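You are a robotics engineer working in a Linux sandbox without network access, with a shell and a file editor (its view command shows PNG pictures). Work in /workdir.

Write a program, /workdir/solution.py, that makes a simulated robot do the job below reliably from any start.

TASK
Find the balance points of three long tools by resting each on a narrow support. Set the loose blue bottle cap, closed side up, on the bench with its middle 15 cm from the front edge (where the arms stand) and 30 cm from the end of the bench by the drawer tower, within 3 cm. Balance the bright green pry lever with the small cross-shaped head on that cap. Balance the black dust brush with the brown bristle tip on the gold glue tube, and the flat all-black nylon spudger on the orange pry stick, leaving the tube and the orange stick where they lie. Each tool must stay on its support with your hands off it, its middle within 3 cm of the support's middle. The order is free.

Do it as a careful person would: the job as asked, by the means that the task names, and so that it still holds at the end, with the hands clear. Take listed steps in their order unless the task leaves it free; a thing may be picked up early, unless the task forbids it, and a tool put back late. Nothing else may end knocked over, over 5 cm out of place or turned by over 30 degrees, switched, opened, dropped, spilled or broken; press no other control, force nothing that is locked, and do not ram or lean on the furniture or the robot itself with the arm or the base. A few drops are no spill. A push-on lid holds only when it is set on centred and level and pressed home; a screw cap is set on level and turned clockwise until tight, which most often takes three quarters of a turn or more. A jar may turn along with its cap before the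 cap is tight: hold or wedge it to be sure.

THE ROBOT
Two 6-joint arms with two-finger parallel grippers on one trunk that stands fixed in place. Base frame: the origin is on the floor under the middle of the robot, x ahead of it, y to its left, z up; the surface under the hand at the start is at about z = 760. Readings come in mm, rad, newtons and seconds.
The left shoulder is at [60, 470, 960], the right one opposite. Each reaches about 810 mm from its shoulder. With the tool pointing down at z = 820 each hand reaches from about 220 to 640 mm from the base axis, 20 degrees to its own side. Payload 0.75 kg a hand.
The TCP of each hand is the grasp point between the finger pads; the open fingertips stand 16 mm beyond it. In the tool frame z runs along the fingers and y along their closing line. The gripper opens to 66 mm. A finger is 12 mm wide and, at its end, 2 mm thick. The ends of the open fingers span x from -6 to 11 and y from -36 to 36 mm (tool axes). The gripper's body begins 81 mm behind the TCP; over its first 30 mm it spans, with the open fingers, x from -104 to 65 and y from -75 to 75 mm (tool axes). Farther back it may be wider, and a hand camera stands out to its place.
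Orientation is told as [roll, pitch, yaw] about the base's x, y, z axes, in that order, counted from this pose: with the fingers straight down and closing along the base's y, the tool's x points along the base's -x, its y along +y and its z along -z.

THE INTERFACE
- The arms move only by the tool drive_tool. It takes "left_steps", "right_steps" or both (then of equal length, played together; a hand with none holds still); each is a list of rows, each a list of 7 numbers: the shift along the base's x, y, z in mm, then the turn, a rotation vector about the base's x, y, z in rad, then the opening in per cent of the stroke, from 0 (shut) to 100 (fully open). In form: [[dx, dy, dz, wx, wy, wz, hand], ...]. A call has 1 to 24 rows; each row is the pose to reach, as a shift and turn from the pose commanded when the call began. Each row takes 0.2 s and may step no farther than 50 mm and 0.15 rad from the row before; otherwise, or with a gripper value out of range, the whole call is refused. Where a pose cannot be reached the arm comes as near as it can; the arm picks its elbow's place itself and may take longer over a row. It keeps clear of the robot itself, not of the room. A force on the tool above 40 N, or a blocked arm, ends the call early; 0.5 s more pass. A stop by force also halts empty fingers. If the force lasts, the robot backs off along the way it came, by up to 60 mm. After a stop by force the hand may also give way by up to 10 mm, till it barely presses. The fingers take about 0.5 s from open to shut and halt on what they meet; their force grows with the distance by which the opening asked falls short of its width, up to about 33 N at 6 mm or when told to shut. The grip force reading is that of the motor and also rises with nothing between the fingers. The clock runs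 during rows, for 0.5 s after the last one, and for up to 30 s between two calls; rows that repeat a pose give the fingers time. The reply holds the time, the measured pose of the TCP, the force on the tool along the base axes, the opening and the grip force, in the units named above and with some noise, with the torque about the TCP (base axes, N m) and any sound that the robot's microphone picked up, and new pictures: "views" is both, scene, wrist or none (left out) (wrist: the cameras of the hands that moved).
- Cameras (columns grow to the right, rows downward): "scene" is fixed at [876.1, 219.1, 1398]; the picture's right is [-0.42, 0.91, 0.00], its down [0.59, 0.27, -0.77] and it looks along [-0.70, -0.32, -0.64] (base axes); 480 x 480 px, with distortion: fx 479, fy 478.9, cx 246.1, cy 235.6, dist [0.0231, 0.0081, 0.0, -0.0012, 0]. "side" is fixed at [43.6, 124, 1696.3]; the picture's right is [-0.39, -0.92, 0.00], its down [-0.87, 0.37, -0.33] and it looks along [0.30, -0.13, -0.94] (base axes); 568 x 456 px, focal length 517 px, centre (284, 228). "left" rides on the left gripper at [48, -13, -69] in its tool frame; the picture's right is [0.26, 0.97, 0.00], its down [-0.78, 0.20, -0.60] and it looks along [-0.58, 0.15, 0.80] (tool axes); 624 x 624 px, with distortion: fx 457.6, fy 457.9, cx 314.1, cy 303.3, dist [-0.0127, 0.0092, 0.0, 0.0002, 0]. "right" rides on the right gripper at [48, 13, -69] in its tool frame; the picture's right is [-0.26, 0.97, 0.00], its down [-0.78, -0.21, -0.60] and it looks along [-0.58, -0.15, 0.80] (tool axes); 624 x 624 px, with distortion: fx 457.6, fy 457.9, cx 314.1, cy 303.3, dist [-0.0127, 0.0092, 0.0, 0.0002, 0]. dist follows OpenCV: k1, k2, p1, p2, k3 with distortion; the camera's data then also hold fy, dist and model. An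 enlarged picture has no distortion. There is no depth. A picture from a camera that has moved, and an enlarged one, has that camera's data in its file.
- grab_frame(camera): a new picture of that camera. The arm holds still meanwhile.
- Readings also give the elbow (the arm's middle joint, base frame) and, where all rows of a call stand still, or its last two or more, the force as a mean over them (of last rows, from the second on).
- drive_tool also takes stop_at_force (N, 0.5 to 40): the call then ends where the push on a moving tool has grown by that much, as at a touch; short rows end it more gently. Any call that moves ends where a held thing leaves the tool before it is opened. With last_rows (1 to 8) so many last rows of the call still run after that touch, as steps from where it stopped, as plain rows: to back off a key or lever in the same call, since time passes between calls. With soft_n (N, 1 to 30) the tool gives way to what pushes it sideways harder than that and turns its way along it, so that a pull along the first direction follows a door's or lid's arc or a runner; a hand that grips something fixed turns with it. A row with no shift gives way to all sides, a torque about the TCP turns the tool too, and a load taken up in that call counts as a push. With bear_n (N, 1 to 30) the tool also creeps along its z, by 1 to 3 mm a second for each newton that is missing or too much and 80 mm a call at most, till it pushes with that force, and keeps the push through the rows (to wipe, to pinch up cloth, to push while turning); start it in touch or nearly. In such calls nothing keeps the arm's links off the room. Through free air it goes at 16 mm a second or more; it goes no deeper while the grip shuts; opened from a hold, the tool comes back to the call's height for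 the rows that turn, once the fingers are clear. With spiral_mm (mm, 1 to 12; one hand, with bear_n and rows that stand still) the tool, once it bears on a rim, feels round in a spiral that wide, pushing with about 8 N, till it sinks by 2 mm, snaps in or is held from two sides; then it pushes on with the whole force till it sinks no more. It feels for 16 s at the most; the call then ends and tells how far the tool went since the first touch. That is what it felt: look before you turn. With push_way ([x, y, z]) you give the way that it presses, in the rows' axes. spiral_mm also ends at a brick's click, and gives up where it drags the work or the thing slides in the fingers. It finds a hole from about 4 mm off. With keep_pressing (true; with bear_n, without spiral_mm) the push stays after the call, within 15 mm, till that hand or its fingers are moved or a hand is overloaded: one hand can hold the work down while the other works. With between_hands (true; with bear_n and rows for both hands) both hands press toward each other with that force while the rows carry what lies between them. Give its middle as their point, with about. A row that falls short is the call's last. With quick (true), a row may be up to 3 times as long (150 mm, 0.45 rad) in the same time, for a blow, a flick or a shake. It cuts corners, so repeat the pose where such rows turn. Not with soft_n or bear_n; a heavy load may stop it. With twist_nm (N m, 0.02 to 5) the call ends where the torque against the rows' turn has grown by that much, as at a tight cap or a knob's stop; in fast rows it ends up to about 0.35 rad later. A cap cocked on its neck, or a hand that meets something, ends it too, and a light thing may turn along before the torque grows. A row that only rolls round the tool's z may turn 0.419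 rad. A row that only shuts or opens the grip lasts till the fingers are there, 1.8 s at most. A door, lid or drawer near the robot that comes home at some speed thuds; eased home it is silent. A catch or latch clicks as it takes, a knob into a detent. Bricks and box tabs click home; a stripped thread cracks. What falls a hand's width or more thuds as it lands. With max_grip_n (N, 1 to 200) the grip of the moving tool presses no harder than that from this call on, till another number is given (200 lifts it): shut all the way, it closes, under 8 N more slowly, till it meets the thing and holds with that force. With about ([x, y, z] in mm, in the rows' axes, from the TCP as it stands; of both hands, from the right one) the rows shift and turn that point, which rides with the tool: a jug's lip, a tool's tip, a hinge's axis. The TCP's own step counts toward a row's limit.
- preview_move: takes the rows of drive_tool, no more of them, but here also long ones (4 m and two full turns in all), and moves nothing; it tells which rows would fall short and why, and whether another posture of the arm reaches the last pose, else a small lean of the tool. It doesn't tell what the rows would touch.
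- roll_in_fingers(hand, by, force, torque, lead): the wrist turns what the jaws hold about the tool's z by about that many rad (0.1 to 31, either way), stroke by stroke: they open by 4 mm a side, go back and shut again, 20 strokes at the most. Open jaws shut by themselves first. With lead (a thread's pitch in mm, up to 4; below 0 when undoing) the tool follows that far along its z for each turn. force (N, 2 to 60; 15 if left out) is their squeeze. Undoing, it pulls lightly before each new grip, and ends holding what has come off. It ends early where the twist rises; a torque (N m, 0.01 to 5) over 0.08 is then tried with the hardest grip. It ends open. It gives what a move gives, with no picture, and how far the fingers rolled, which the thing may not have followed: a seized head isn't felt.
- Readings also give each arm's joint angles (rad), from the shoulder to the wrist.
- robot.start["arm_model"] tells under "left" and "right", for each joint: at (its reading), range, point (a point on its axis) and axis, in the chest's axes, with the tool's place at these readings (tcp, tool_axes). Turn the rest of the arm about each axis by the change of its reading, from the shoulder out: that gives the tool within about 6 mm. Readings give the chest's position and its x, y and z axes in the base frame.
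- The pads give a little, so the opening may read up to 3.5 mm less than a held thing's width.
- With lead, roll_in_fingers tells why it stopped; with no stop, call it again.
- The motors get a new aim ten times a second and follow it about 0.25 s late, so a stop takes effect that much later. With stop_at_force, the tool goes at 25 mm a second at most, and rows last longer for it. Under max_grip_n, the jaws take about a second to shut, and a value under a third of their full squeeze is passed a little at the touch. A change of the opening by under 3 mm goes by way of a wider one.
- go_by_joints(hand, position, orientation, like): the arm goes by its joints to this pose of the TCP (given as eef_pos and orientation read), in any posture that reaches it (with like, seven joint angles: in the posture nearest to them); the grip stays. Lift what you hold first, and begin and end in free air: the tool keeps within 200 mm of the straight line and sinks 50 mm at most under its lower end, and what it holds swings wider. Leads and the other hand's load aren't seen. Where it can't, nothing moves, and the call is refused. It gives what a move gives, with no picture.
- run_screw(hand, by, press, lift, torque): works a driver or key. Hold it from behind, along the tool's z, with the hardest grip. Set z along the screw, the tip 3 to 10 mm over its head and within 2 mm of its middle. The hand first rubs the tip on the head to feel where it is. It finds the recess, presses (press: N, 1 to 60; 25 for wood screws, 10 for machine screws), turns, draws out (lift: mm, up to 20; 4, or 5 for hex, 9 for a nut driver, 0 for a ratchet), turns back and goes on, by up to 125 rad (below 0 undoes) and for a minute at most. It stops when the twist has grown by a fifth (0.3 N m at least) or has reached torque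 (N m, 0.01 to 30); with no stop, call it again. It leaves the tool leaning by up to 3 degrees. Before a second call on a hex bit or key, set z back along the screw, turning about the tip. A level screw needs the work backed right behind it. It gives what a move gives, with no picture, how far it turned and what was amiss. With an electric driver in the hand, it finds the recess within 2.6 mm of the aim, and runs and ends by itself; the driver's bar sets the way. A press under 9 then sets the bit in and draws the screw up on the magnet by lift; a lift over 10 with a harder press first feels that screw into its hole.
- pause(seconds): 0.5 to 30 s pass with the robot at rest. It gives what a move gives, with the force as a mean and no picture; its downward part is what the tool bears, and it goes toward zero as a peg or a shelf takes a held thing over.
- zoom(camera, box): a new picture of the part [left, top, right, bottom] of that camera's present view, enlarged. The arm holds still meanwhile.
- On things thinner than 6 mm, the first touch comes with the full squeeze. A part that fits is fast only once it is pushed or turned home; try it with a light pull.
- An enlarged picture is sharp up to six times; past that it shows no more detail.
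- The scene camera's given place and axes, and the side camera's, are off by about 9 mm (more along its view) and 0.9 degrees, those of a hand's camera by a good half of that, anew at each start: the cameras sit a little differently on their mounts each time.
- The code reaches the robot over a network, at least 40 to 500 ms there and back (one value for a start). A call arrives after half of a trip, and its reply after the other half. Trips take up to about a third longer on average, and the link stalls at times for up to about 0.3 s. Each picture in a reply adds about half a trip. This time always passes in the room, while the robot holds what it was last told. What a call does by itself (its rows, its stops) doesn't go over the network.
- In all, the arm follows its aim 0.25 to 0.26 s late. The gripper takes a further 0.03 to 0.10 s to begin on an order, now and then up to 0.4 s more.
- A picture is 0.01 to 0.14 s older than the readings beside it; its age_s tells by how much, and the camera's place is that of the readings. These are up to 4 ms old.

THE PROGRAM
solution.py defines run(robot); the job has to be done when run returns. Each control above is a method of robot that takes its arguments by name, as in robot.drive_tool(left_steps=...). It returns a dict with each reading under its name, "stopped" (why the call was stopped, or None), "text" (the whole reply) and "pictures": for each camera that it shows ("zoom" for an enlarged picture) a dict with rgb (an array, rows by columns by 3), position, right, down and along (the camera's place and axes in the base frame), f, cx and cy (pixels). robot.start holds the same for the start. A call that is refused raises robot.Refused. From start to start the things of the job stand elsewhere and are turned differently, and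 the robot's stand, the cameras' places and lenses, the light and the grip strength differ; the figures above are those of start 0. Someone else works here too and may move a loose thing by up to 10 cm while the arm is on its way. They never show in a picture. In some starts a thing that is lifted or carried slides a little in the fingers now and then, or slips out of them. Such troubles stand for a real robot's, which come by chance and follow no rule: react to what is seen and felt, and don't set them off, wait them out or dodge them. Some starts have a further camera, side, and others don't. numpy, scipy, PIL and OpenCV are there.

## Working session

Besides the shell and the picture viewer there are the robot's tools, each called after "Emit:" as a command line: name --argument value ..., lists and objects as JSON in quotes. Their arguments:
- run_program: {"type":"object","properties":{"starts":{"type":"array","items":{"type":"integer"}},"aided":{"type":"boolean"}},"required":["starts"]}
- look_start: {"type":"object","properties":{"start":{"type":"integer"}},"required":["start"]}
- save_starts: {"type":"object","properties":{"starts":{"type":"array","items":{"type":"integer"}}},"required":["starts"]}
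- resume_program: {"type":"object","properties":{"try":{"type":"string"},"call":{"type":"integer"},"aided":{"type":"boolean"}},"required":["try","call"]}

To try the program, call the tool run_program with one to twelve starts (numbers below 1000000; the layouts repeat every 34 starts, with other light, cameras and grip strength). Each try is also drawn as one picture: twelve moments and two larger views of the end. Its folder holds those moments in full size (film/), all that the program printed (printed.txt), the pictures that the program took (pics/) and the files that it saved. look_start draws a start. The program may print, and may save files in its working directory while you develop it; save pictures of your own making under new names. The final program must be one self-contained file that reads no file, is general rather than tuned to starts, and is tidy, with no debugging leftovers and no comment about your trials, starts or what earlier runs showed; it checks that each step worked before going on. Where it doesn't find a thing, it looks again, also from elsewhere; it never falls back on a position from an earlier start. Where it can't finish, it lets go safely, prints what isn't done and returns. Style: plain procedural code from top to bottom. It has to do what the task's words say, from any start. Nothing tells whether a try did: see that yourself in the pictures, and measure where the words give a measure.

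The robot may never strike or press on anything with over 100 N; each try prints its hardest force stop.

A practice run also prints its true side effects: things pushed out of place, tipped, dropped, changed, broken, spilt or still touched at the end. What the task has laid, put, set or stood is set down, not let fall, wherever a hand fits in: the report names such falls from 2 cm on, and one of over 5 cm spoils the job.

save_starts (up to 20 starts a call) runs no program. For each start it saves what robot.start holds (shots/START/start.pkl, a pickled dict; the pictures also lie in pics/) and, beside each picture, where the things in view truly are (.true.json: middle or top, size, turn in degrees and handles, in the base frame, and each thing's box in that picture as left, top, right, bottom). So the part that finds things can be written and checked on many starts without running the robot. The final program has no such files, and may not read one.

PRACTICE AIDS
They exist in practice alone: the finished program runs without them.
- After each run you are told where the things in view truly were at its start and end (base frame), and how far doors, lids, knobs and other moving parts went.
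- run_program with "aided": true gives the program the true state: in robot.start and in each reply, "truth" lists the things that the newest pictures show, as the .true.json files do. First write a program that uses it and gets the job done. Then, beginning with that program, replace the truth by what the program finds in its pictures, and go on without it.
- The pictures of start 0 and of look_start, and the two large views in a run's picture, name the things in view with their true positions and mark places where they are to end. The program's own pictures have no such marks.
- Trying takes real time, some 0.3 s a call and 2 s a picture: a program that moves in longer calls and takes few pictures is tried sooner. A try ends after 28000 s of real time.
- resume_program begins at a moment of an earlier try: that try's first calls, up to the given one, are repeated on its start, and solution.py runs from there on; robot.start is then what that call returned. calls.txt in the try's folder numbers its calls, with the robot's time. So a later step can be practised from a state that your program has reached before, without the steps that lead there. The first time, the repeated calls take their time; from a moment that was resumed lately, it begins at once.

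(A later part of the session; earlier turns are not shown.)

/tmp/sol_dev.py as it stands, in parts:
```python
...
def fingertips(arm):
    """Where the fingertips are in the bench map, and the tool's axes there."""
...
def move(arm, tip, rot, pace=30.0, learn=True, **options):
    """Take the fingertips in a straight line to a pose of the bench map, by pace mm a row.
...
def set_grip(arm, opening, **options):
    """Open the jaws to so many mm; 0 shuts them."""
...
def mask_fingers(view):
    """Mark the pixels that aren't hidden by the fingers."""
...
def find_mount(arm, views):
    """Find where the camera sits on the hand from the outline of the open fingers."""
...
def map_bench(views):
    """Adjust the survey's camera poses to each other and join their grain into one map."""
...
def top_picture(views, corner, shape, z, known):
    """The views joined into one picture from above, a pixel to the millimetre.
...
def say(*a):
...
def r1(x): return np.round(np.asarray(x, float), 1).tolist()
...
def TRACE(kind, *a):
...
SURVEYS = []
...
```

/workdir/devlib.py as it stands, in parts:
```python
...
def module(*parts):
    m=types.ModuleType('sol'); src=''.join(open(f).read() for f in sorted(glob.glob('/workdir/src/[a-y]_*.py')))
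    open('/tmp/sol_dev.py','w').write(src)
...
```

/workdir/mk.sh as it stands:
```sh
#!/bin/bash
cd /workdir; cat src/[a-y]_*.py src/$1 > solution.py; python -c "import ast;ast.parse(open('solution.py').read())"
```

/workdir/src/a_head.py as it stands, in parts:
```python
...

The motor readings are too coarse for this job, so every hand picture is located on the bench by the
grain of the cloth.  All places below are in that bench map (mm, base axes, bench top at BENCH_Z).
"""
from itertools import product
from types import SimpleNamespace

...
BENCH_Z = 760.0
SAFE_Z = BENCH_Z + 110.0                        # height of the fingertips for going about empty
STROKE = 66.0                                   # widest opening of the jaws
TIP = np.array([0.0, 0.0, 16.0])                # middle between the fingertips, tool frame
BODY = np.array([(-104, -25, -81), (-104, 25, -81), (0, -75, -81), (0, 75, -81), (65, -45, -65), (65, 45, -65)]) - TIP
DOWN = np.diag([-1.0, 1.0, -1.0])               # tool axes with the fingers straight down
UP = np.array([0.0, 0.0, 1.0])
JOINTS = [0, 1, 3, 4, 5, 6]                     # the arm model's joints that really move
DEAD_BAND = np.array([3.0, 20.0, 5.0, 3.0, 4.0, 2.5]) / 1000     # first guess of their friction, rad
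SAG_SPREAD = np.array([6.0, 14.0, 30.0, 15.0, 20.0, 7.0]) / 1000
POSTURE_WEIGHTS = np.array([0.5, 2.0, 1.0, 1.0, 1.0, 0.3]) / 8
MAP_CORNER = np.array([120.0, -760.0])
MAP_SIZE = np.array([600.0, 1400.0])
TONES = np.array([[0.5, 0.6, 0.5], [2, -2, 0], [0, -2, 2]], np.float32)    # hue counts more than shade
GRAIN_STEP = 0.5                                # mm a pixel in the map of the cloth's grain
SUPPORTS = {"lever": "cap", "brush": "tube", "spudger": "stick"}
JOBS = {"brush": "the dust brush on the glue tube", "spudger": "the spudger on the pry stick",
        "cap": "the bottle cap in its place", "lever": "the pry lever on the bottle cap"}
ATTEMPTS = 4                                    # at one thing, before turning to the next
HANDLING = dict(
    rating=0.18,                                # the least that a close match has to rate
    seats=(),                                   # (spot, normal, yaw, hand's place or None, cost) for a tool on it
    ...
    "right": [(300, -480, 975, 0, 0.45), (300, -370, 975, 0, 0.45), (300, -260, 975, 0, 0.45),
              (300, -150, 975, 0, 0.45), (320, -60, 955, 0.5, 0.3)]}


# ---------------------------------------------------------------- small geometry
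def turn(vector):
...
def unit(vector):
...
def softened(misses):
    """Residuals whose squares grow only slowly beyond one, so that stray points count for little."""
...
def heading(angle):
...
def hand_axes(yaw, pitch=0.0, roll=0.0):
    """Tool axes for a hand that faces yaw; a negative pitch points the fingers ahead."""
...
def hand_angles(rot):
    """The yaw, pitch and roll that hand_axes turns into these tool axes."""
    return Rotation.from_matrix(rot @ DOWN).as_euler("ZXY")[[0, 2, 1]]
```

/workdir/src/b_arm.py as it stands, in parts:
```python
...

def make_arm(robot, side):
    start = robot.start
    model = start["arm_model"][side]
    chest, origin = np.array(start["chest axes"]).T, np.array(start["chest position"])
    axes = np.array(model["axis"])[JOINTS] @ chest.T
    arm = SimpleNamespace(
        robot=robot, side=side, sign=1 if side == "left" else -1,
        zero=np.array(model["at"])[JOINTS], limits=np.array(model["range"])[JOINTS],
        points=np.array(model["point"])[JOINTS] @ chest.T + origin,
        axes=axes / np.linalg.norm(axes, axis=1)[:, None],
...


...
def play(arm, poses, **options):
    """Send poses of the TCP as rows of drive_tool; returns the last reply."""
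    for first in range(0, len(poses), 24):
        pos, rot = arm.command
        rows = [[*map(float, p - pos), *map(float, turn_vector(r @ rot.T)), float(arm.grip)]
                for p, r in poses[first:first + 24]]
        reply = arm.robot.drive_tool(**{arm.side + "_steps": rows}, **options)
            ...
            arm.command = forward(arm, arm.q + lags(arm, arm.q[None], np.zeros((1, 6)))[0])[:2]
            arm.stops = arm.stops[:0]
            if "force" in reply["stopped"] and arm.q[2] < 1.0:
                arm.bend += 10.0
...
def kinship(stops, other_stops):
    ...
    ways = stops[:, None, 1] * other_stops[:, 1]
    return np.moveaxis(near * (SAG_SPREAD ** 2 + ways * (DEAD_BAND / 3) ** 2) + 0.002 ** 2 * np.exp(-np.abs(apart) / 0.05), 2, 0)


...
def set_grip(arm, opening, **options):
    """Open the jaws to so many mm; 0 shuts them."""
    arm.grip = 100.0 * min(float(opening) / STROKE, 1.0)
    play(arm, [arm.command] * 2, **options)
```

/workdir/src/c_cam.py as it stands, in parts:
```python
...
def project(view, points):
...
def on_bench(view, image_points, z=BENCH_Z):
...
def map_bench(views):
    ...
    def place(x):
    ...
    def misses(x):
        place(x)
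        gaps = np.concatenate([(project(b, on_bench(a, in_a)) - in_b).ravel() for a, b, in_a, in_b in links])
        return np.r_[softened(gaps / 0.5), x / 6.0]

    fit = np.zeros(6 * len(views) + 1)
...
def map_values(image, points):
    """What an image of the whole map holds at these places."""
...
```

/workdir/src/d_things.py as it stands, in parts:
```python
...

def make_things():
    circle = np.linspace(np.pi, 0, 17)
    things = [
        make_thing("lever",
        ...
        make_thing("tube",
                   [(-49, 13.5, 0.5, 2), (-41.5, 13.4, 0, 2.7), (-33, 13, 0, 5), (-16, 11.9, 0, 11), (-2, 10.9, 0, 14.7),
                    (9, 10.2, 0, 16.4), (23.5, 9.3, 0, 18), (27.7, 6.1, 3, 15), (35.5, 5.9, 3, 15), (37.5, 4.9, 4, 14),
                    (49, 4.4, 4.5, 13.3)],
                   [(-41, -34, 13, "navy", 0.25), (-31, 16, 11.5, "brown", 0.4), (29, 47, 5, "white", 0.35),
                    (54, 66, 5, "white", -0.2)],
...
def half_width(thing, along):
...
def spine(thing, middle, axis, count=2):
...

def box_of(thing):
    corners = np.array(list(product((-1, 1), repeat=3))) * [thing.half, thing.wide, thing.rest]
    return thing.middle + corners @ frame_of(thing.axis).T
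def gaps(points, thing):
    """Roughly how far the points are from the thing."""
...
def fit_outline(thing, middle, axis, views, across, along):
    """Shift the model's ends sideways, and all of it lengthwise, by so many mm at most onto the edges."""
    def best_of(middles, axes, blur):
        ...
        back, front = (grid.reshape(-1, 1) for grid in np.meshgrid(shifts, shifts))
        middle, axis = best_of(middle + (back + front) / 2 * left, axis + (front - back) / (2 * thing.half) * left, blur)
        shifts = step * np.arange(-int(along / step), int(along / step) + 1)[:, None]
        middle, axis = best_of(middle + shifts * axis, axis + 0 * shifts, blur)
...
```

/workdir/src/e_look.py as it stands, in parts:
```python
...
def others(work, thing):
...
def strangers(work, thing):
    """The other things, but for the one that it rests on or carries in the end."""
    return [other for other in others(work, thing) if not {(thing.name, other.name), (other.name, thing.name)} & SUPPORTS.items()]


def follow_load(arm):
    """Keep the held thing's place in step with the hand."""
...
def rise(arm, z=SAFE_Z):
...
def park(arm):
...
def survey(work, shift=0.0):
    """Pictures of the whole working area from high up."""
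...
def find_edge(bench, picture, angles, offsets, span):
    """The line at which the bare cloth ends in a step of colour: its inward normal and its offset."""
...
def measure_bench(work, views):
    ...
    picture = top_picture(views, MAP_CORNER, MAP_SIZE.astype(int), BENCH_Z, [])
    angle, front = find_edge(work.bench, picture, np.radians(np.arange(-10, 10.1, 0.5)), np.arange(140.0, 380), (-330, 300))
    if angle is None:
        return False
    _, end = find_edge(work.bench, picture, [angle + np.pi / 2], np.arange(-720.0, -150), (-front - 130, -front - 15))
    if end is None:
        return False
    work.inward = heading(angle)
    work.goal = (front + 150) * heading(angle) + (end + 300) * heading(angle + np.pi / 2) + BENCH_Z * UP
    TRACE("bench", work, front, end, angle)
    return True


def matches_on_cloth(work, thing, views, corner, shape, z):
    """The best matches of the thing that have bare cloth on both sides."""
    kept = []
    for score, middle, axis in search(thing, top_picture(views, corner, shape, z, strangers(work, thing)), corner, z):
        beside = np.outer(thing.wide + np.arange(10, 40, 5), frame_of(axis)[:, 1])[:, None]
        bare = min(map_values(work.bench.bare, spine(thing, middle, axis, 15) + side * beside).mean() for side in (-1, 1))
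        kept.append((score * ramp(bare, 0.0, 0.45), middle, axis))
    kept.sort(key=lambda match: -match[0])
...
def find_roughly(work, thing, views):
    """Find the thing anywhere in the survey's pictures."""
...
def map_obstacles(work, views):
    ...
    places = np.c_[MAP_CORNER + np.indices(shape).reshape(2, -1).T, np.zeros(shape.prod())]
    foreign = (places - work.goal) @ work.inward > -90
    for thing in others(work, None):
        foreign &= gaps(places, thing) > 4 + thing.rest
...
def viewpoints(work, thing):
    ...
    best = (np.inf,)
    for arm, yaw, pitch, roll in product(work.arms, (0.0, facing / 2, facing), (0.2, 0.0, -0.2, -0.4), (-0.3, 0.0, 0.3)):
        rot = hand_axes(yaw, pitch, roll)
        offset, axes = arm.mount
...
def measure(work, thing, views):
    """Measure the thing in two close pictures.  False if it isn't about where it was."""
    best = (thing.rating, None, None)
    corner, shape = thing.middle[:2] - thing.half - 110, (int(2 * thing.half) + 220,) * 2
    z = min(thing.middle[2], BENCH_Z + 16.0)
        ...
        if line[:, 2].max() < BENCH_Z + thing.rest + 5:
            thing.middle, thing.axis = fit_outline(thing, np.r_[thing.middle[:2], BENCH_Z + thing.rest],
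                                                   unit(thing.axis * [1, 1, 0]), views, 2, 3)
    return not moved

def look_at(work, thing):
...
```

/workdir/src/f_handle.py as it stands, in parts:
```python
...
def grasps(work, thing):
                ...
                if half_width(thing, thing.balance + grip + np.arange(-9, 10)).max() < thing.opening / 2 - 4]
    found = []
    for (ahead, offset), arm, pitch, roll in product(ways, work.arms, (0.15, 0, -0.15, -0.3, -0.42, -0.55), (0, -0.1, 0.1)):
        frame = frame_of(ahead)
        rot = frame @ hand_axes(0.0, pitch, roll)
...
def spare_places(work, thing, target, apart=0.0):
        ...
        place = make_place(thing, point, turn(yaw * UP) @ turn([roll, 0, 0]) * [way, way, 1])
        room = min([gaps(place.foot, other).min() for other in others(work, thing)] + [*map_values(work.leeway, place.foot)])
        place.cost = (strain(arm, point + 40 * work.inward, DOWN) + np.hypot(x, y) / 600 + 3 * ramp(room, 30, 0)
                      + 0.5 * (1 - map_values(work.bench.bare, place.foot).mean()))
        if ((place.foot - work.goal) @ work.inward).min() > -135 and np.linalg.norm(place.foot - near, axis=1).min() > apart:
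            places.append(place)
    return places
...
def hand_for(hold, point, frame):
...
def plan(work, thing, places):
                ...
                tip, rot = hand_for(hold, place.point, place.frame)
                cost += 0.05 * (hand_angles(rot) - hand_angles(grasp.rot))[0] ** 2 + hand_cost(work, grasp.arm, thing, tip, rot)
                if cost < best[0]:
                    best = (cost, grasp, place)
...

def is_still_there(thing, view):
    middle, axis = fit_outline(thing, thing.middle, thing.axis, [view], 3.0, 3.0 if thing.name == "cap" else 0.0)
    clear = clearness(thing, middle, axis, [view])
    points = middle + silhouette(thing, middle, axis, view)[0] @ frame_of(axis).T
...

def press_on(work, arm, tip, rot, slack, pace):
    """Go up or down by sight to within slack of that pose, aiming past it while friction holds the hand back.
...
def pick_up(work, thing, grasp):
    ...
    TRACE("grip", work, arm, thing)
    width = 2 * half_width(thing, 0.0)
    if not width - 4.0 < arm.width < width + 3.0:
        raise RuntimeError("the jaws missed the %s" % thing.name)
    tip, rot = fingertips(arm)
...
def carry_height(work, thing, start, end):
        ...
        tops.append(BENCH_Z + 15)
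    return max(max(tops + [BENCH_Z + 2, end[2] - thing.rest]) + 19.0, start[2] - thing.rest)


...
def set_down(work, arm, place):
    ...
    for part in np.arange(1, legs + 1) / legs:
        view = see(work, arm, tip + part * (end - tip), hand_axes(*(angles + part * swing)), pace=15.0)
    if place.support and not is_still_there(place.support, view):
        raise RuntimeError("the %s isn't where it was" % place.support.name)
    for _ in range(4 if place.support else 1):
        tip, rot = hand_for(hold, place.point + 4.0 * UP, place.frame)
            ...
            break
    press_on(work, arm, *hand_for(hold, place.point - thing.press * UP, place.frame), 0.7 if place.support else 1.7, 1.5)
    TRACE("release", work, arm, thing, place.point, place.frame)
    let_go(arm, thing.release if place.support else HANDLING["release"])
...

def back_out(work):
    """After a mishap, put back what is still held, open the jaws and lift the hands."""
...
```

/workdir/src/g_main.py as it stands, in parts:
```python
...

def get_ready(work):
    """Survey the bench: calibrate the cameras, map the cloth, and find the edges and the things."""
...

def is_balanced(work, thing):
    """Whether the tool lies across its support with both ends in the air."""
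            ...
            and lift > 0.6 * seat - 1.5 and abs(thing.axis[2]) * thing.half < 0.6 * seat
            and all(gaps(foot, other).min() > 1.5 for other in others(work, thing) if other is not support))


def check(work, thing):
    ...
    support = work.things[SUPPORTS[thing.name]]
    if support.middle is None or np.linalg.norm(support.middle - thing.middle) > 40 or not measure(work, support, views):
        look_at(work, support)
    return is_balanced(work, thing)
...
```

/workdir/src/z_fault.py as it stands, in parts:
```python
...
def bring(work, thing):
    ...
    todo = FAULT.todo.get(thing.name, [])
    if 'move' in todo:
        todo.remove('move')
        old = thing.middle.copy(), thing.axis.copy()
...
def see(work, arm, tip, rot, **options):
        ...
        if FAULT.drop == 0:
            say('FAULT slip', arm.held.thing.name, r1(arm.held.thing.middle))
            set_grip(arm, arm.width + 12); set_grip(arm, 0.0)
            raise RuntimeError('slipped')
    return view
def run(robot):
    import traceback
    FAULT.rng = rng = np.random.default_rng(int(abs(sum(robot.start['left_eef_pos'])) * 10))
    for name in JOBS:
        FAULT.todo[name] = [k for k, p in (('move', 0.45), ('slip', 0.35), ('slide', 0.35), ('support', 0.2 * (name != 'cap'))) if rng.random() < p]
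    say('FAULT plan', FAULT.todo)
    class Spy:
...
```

```bash
cd /workdir; cp -r src src_bak25; python - <<'E'
def sub(p,a,b):
    p='src/'+p; s=open(p).read(); assert s.count(a)==1,(p,a,s.count(a)); open(p,'w').write(s.replace(a,b))

# ---- head
sub('a_head.py','''The motor readings are too coarse for this job, so every hand picture is located on the bench by the
grain of the cloth.  All places below are in that bench map (mm, base axes, bench top at BENCH_Z).
"""''','''The motor readings are too coarse for this job, so every hand picture is located on the bench by the
grain of the cloth.  All places below are in that bench map (mm, base axes, bench top at BENCH_Z).
Each thing is measured from close by, carried to its place, let go and measured again, until one
whole round of looks finds everything as it should be.
"""''')
sub('a_head.py','''STROKE = 66.0 ''','''HIGHEST_CARRY = 43.0                            # over the bench, so that a slip is no bad fall
STROKE = 66.0 ''')
sub('a_head.py','''BODY = np.array([(-104, -25, -81), (-104, 25, -81), (0, -75, -81), (0, 75, -81), (65, -45, -65), (65, 45, -65)]) - TIP
''','''BODY = np.array([(-104, -25, -81), (-104, 25, -81), (0, -75, -81), (0, 75, -81),
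                 (65, -45, -65), (65, 45, -65)]) - TIP      # corners of the gripper's body, from the fingertips
''')
sub('a_head.py','''SAG_SPREAD = np.array([6.0, 14.0, 30.0, 15.0, 20.0, 7.0]) / 1000
POSTURE_WEIGHTS = np.array([0.5, 2.0, 1.0, 1.0, 1.0, 0.3]) / 8
MAP_CORNER = np.array([120.0, -760.0])
''','''SAG_SPREAD = np.array([6.0, 14.0, 30.0, 15.0, 20.0, 7.0]) / 1000     # how much they may sag, rad
POSTURE_WEIGHTS = np.array([0.5, 2.0, 1.0, 1.0, 1.0, 0.3]) / 8       # how much each joint changes the sag
MAP_CORNER = np.array([120.0, -760.0])          # the map covers all that the arms can reach
''')
sub('a_head.py','''DEAD_BAND = np.array([3.0, 20.0, 5.0, 3.0, 4.0, 2.5]) / 1000     # first''','''DEAD_BAND = np.array([3.0, 20.0, 5.0, 3.0, 4.0, 2.5]) / 1000         # first''')
sub('a_head.py','''SUPPORTS = {''','''CAP_FROM_FRONT, CAP_FROM_END = 150.0, 300.0
SUPPORTS = {''')
sub('a_head.py','''HANDLING = dict(
''','''HANDLING = dict(                                # how a thing is treated, unless its model says otherwise
''')
sub('a_head.py','''    return Rotation.from_matrix(rot @ DOWN).as_euler("ZXY")[[0, 2, 1]]
''','''    return Rotation.from_matrix(rot @ DOWN).as_euler("ZXY")[[0, 2, 1]]

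''')

# ---- arm
sub('b_arm.py','''def make_arm(robot, side):
''','''def make_arm(robot, side):
    """An arm's model and state.

    shift and twist correct its readings into the bench map; stops records how far its joints rested
    short of their aims; bend is how much of its full reach it leaves unused.
    """
''')
sub('b_arm.py','''        zero=np.array(model["at"])[JOINTS], limits=np.array(model["range"])[JOINTS],
''','''        zero=np.array(model["at"])[JOINTS],
''')
sub('b_arm.py','''        arm.stops = arm.stops[:0]
''','''        arm.stops[:, 3] += 0.02
''')
sub('b_arm.py','''    """Send poses of the TCP as rows of drive_tool; returns the last reply."""
''','''    """Send poses of the TCP as rows of drive_tool; returns the last reply.

    After a stop, the commanded pose is known only roughly, so the earlier lags count for less.
    """
''')
sub('b_arm.py','''    return np.moveaxis(near * (SAG_SPREAD ** 2 + ways * (DEAD_BAND / 3) ** 2) + 0.002 ** 2 * np.exp(-np.abs(apart) / 0.05), 2, 0)
''','''    local = 0.002 ** 2 * np.exp(-np.abs(apart) / 0.05)
    return np.moveaxis(near * (SAG_SPREAD ** 2 + ways * (DEAD_BAND / 3) ** 2) + local, 2, 0)
''')
sub('b_arm.py','''    """Open the jaws to so many mm; 0 shuts them."""
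    arm.grip = 100.0 * min(float(opening) / STROKE, 1.0)
    play(arm, [arm.command] * 2, **options)
''','''    """Open the jaws to so many mm; 0 shuts them."""
    arm.grip = 100.0 * min(float(opening) / STROKE, 1.0)
    play(arm, [arm.command] * 2, **options)

''')

# ---- things
sub('d_things.py','''                   [(-49, 13.5, 0.5, 2), (-41.5, 13.4, 0, 2.7), (-33, 13, 0, 5), (-16, 11.9, 0, 11), (-2, 10.9, 0, 14.7),
                    (9, 10.2, 0, 16.4), (23.5, 9.3, 0, 18), (27.7, 6.1, 3, 15), (35.5, 5.9, 3, 15), (37.5, 4.9, 4, 14),
                    (49, 4.4, 4.5, 13.3)],
''','''                   [(-49, 13.5, 0.5, 2), (-41.5, 13.4, 0, 2.7), (-33, 13, 0, 5), (-16, 11.9, 0, 11),
                    (-2, 10.9, 0, 14.7), (9, 10.2, 0, 16.4), (23.5, 9.3, 0, 18), (27.7, 6.1, 3, 15),
                    (35.5, 5.9, 3, 15), (37.5, 4.9, 4, 14), (49, 4.4, 4.5, 13.3)],
''')
sub('d_things.py','''        middle, axis = best_of(middle + (back + front) / 2 * left, axis + (front - back) / (2 * thing.half) * left, blur)
''','''        sideways, swing = (back + front) / 2, (front - back) / (2 * thing.half)
        middle, axis = best_of(middle + sideways * left, axis + swing * left, blur)
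''')
sub('d_things.py','''def make_things():
''','''def make_things():
    """The models by name.  The tube's top is a sloping ridge, so its seats lie aslant on the flanks, where it is level."""
''')

# ---- look
sub('e_look.py','''    return [other for other in others(work, thing) if not {(thing.name, other.name), (other.name, thing.name)} & SUPPORTS.items()]
''','''    return [other for other in others(work, thing)
            if SUPPORTS.get(thing.name) != other.name and SUPPORTS.get(other.name) != thing.name]
''')
sub('e_look.py','''    angle, front = find_edge(work.bench, picture, np.radians(np.arange(-10, 10.1, 0.5)), np.arange(140.0, 380), (-330, 300))
''','''    angles = np.radians(np.arange(-10, 10.1, 0.5))
    angle, front = find_edge(work.bench, picture, angles, np.arange(140.0, 380), (-330, 300))
''')
sub('e_look.py','''    work.goal = (front + 150) * heading(angle) + (end + 300) * heading(angle + np.pi / 2) + BENCH_Z * UP
''','''    work.goal = turn(angle * UP) @ [front + CAP_FROM_FRONT, end + CAP_FROM_END, BENCH_Z]
''')
sub('e_look.py','''        bare = min(map_values(work.bench.bare, spine(thing, middle, axis, 15) + side * beside).mean() for side in (-1, 1))
''','''        line = spine(thing, middle, axis, 15)
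        bare = min(map_values(work.bench.bare, line + side * beside).mean() for side in (-1, 1))
''')
sub('e_look.py','''    for arm, yaw, pitch, roll in product(work.arms, (0.0, facing / 2, facing), (0.2, 0.0, -0.2, -0.4), (-0.3, 0.0, 0.3)):
''','''    for arm, yaw, pitch, roll in product(work.arms, (0, facing / 2, facing), (0.2, 0, -0.2, -0.4), (-0.3, 0, 0.3)):
''')
sub('e_look.py','''    best = (thing.rating, None, None)
    corner, shape''','''    if thing.name not in SUPPORTS:
        thing.middle, thing.axis = laid_flat(thing)
    best = (thing.rating, None, None)
    corner, shape''')
sub('e_look.py','''            thing.middle, thing.axis = fit_outline(thing, np.r_[thing.middle[:2], BENCH_Z + thing.rest],
                                                   unit(thing.axis * [1, 1, 0]), views, 2, 3)
''','''            thing.middle, thing.axis = fit_outline(thing, *laid_flat(thing), views, 2, 3)
''')
sub('d_things.py','''def box_of(thing):
''','''def laid_flat(thing):
    """The thing's middle and axis, brought down on the bench."""
    return np.r_[thing.middle[:2], BENCH_Z + thing.rest], unit(thing.axis * [1, 1, 0])


def box_of(thing):
''')
sub('c_cam.py','''        gaps = np.concatenate([(project(b, on_bench(a, in_a)) - in_b).ravel() for a, b, in_a, in_b in links])
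        return np.r_[softened(gaps / 0.5), x / 6.0]
''','''        offsets = [(project(b, on_bench(a, in_a)) - in_b).ravel() for a, b, in_a, in_b in links]
        return np.concatenate([softened(offset / 0.5) for offset in offsets] + [x / 6.0])
''')

# ---- handle
sub('f_handle.py','''    found = []
    for (ahead, offset), arm, pitch, roll in product(ways, work.arms, (0.15, 0, -0.15, -0.3, -0.42, -0.55), (0, -0.1, 0.1)):
''','''    pitches, rolls, found = (0.15, 0, -0.15, -0.3, -0.42, -0.55), (0, -0.1, 0.1), []
    for (ahead, offset), arm, pitch, roll in product(ways, work.arms, pitches, rolls):
''')
sub('f_handle.py','''        room = min([gaps(place.foot, other).min() for other in others(work, thing)] + [*map_values(work.leeway, place.foot)])
''','''        room = min([map_values(work.leeway, place.foot).min()]
                   + [gaps(place.foot, other).min() for other in others(work, thing)])
''')
sub('f_handle.py','''        if ((place.foot - work.goal) @ work.inward).min() > -135 and np.linalg.norm(place.foot - near, axis=1).min() > apart:
''','''        from_front = ((place.foot - work.goal) @ work.inward).min() + CAP_FROM_FRONT
        if from_front > 15 and np.linalg.norm(place.foot - near, axis=1).min() > apart:
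''')
sub('e_look.py','''    foreign = (places - work.goal) @ work.inward > -90
''','''    foreign = (places - work.goal) @ work.inward + CAP_FROM_FRONT > 60
''')
sub('f_handle.py','''                cost += 0.05 * (hand_angles(rot) - hand_angles(grasp.rot))[0] ** 2 + hand_cost(work, grasp.arm, thing, tip, rot)
''','''                swing = (hand_angles(rot) - hand_angles(grasp.rot))[0]
                cost += 0.05 * swing ** 2 + hand_cost(work, grasp.arm, thing, tip, rot)
''')
sub('f_handle.py','''    press_on(work, arm, *hand_for(hold, place.point - thing.press * UP, place.frame), 0.7 if place.support else 1.7, 1.5)
''','''    tip, rot = hand_for(hold, place.point - thing.press * UP, place.frame)
    press_on(work, arm, tip, rot, 0.7 if place.support else 1.7, 1.5)
''')
sub('f_handle.py','''    return max(max(tops + [BENCH_Z + 2, end[2] - thing.rest]) + 19.0, start[2] - thing.rest)
''','''    top = max(tops + [BENCH_Z + 2, end[2] - thing.rest])
    return max(min(top + 19.0, BENCH_Z + HIGHEST_CARRY), start[2] - thing.rest)
''')
sub('f_handle.py','''def is_still_there(thing, view):
''','''def is_still_there(thing, view):
    """Whether the view shows the thing's outline where it was, or too little of that place to tell."""
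''')
sub('g_main.py','''            and all(gaps(foot, other).min() > 1.5 for other in others(work, thing) if other is not support))
''','''            and all(gaps(foot, other).min() > 1.5 for other in strangers(work, thing)))
''')
sub('g_main.py','''    if support.middle is None or np.linalg.norm(support.middle - thing.middle) > 40 or not measure(work, support, views):
''','''    in_view = support.middle is not None and np.linalg.norm(support.middle - thing.middle) <= 40
    if not (in_view and measure(work, support, views)):
''')
E
sed -n '/^def see_to/,$p' src/g_main.py | head -5; awk 'length>120 && !/TRACE/ {print FILENAME":"FNR": "length}' src/[a-g]_*.py; tail -c 200 src/c_cam.py | cat -A | tail -3; grep -n "limits" src/[a-g]*.py
```

```text
def see_to(work, thing):
    """Bring the thing into place until it is seen to stay there.  True if it was there already."""
    place = None
    for attempt in range(ATTEMPTS + 1):
        try:
src/d_things.py:35: 123
    step = MAP_SIZE[0] / image.shape[0]$
    index = np.clip((points[..., :2] - MAP_CORNER) / step, 0, np.array(image.shape[:2]) - 1).round().astype(int)$
    return image[index[..., 0], index[..., 1]]$
```

```bash
cd /workdir; python - <<'E'
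def sub(p,a,b):
    p='src/'+p; s=open(p).read(); assert s.count(a)==1,(p,a,s.count(a)); open(p,'w').write(s.replace(a,b))
sub('d_things.py','''    """The models by name.  The tube's top is a sloping ridge, so its seats lie aslant on the flanks, where it is level."""
''','''    """The models by name.

    The tube's top is a sloping ridge, so its seats run aslant over its flanks, along their level lines.
    """
''')
sub('f_handle.py','''def press_on(''','''def is_gripping(arm, thing):
    return -4.0 < arm.width - 2 * half_width(thing, 0.0) < 3.0


def press_on(''')
sub('f_handle.py','''    width = 2 * half_width(thing, 0.0)
    if not width - 4.0 < arm.width < width + 3.0:
''','''    if not is_gripping(arm, thing):
''')
sub('f_handle.py','''hand_axes(*(angles + part * swing)), pace=15.0)
''','''hand_axes(*(angles + part * swing)), pace=15.0)
        if not is_gripping(arm, thing):
            raise RuntimeError("the %s has slipped" % thing.name)
''')
s=open('src/f_handle.py').read()
s=s[:s.index('def back_out')]+'''def back_out(work, arm):
    """After a mishap, put back what is still held, open the jaws and lift the hand."""
    follow_load(arm)
    if arm.grip == 0:
        set_grip(arm, 0.0)
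        if arm.held and is_gripping(arm, arm.held.thing):
            set_down(work, arm, arm.held.taken_from)
        else:
            let_go(arm)
    rise(arm)


def withdraw(work, arm):
    """Lay down on the spot what couldn't be put back, and take the hand out of the way."""
    if arm.held:
        follow_load(arm)
        thing, (tip, rot) = arm.held.thing, fingertips(arm)
        press_on(work, arm, tip + (laid_flat(thing)[0] - thing.middle), rot, 1.7, 3.0)
        let_go(arm)
    park(arm)
'''
open('src/f_handle.py','w').write(s)

s=open('src/g_main.py').read()
a=s.index('def get_ready'); b=s.index('def is_balanced')
s=s[:a]+'''def chart_bench(work, shift, strict):
    """Survey the bench: calibrate the cameras, map the cloth, and find the edges and the things."""
    work.bench = None
    for arm in work.arms:
        arm.mount = None
    views = survey(work, shift)
    for arm in work.arms:
        own = [view for view in views if view.arm is arm]
        if not find_mount(arm, own) and strict:
            raise RuntimeError("the %s camera doesn't show its fingers clearly" % arm.side)
        for view in own:
            mask_fingers(view)
        arm.lens, arm.free = own[0].lens, own[0].free
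    work.bench = map_bench(views)
    measure_bench(work, views)
    for thing in work.things.values():
        find_roughly(work, thing, views)
    map_obstacles(work, views)


def get_ready(work):
    """Chart the bench, if need be from other places.  True once that has worked."""
    for shift in SURVEY_SHIFTS:
        try:
            chart_bench(work, shift, strict=shift in SURVEY_SHIFTS[:2])
            return True
        except work.troubles as trouble:
            print("survey: %s" % trouble)
            TRACE("TROUBLE", trouble)
    return False


'''+s[b:]
a=s.index('def see_to')
s=s[:a]+'''def see_to(work, thing):
    """Bring the thing into place until it is seen to stay there.  True if it was there already."""
    thing.done, place = False, None
    for attempt in range(ATTEMPTS + 1):
        try:
            for arm in work.arms:
                back_out(work, arm)
            if check(work, thing):
                thing.done = True
                return attempt == 0
            if place:
                rethink_balance(thing, place)
            if attempt < ATTEMPTS:
                place = bring(work, thing)
        except work.troubles as trouble:
            print("%s: %s" % (thing.name, trouble))
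            TRACE("TROUBLE", trouble)
            place = None
    return False


def run(robot):
    work = SimpleNamespace(arms=[make_arm(robot, "left"), make_arm(robot, "right")], things=make_things(),
                           troubles=(RuntimeError, ValueError, cv2.error, robot.Refused))
    jobs = [work.things[name] for name in JOBS]
    if get_ready(work):
        for _ in range(ROUNDS):
            if all([see_to(work, thing) for thing in jobs]):
                break
    for step, arm in product((back_out, withdraw), work.arms):
        try:
            step(work, arm)
        except work.troubles as trouble:
            print("%s arm: %s" % (arm.side, trouble))
    for thing in jobs:
        if not thing.done:
            print("not done:", JOBS[thing.name])
    TRACE("end", work)
'''
open('src/g_main.py','w').write(s)
sub('a_head.py','''ATTEMPTS = 4                                    # at one thing, before turning to the next
''','''ATTEMPTS = 4                                    # at one thing, before turning to the next
ROUNDS = 4                                      # over all the things
''')
sub('a_head.py','''(320, -60, 955, 0.5, 0.3)]}
''','''(320, -60, 955, 0.5, 0.3)]}
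SURVEY_SHIFTS = (0.0, 12.0, 24.0, -12.0)        # along x, for looking again from elsewhere
''')
sub('e_look.py','''    if angle is None:
        return False
''','''    if angle is None:
        raise RuntimeError("the bench's front edge wasn't found")
''')
sub('e_look.py','''    if end is None:
        return False
''','''    if end is None:
        raise RuntimeError("the bench's end wasn't found")
''')
sub('e_look.py','''    TRACE("bench", work, front, end, angle)
    return True
''','''    TRACE("bench", work, front, end, angle)
''')
# fault driver: real stop + failed first survey + clear_the_way
s=open('src/z_fault.py').read()
s=s.replace('''            say('FAULT slip', arm.held.thing.name, r1(arm.held.thing.middle))
            set_grip(arm, arm.width + 12); set_grip(arm, 0.0)
''','''            say('FAULT slip', arm.held.thing.name, r1(arm.held.thing.middle))
            try: move(arm, tip + [-25, 0, 4], rot, stop_at_force=0.5)
            except RuntimeError as e: pass
            set_grip(arm, arm.width + 12); set_grip(arm, 0.0)
''')
s=s.replace('''def run(robot):
''','''real_measure_bench = measure_bench
def measure_bench(work, views):
    if FAULT.surveys:
        FAULT.surveys -= 1; SURVEYS.clear()
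        raise RuntimeError('FAULT survey')
    real_measure_bench(work, views)
def run(robot):
''').replace("    say('FAULT plan'","    FAULT.surveys = int(rng.integers(0, 4))\n    say('FAULT plan'")
s=s.replace('''    if 'move' in todo:
''','''    if thing.name == 'brush' and 'block' in todo:
        todo.remove('block')
        lever = work.things['lever']
        look_at(work, lever)
        place = make_place(lever, work.goal + [rng.uniform(-15, 15), rng.uniform(-12, 12), lever.rest], turn(rng.uniform(-0.5, 0.5) * UP))
        say('FAULT block')
        saved, FAULT.todo = FAULT.todo, {}
        carry(work, lever, [place]); look_at(work, lever)
        FAULT.todo = saved
    if 'move' in todo:
''').replace("(('move', 0.45), ","(('block', 0.4), ('move', 0.35), ").replace("('slide', 0.35)","('slide', 0.15)")
open('src/z_fault.py','w').write(s)
E
./mk.sh z_fault.py; cat > lint.py <<'E'
import ast,sys,builtins
src=open(sys.argv[1]).read(); t=ast.parse(src)
defs={n.name for n in t.body if isinstance(n,ast.FunctionDef)}
for n in t.body:
    if isinstance(n,ast.Assign):
        for x in n.targets: defs|={y.id for y in ast.walk(x) if isinstance(y,ast.Name)}
    if isinstance(n,(ast.Import,ast.ImportFrom)): defs|={a.asname or a.name for a in n.names}
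used={n.id for n in ast.walk(t) if isinstance(n,ast.Name) and isinstance(n.ctx,ast.Load)}
print('unused globals',defs-used)
for f in t.body:
    if isinstance(f,ast.FunctionDef):
        st={n.id for n in ast.walk(f) if isinstance(n,ast.Name) and isinstance(n.ctx,ast.Store)}|{n.arg for n in ast.walk(f) if isinstance(n,ast.arg)}|{n.name for n in ast.walk(f) if isinstance(n,(ast.FunctionDef,ast.ExceptHandler)) and n is not f}
        ld={n.id for n in ast.walk(f) if isinstance(n,ast.Name) and isinstance(n.ctx,ast.Load)}
        if st-ld-{'_'}: print(f.name,'unused',st-ld-{'_'})
        if ld-st-defs-set(dir(builtins)): print(f.name,'undefined',ld-st-defs-set(dir(builtins)))
        if st&defs: print(f.name,'shadows',st&defs)
al={n.attr for n in ast.walk(t) if isinstance(n,ast.Attribute) and isinstance(n.ctx,ast.Load)}
ast_={n.attr for n in ast.walk(t) if isinstance(n,ast.Attribute) and isinstance(n.ctx,ast.Store)}|{k.arg for n in ast.walk(t) if isinstance(n,ast.Call) and getattr(n.func,'id','') in('SimpleNamespace','dict') for k in n.keywords if k.arg}
print('unused attrs',ast_-al)
print('long',[i+1 for i,l in enumerate(src.split('\n')) if len(l)>120], 'lines',src.count('\n'))
E
cat > final.sh <<'E'
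#!/bin/bash
cd /workdir; cat src/[a-g]_*.py | grep -v '^ *TRACE(' > ${1:-solution.py}; python lint.py ${1:-solution.py}
E
chmod +x final.sh; ./final.sh /tmp/final.py
```

```text
unused globals {'run'}
find_mount shadows {'rise'}
match_grain shadows {'above', 'search'}
map_bench shadows {'search'}
locate shadows {'search'}
likeness shadows {'above'}
outline_marks shadows {'rise'}
unused attrs set()
long [] lines 1394
```

```bash
cd /workdir; sed -i -E 's/\bdef search\(/def match_stripes(/; s/ in search\(thing/ in match_stripes(thing/; s/\babove\(arm/place_over(arm/g; s/\brise\((arm|min)/lift_hand(\1/g' src/[a-g]_*.py src/z_fault.py; python - <<'E'
def sub(p,a,b):
    p='/workdir/src/'+p; s=open(p).read(); assert s.count(a)==1,(p,a,s.count(a)); open(p,'w').write(s.replace(a,b))
sub('e_look.py','''    kept = []
    for score, middle, axis in match_stripes(thing, top_picture(views, corner, shape, z, strangers(work, thing)), corner, z):
''','''    picture, kept = top_picture(views, corner, shape, z, strangers(work, thing)), []
    for score, middle, axis in match_stripes(thing, picture, corner, z):
''')
E
./final.sh /tmp/final.py; ./mk.sh z_fault.py
```

```text
unused globals {'run'}
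unused attrs set()
long [] lines 1394
```

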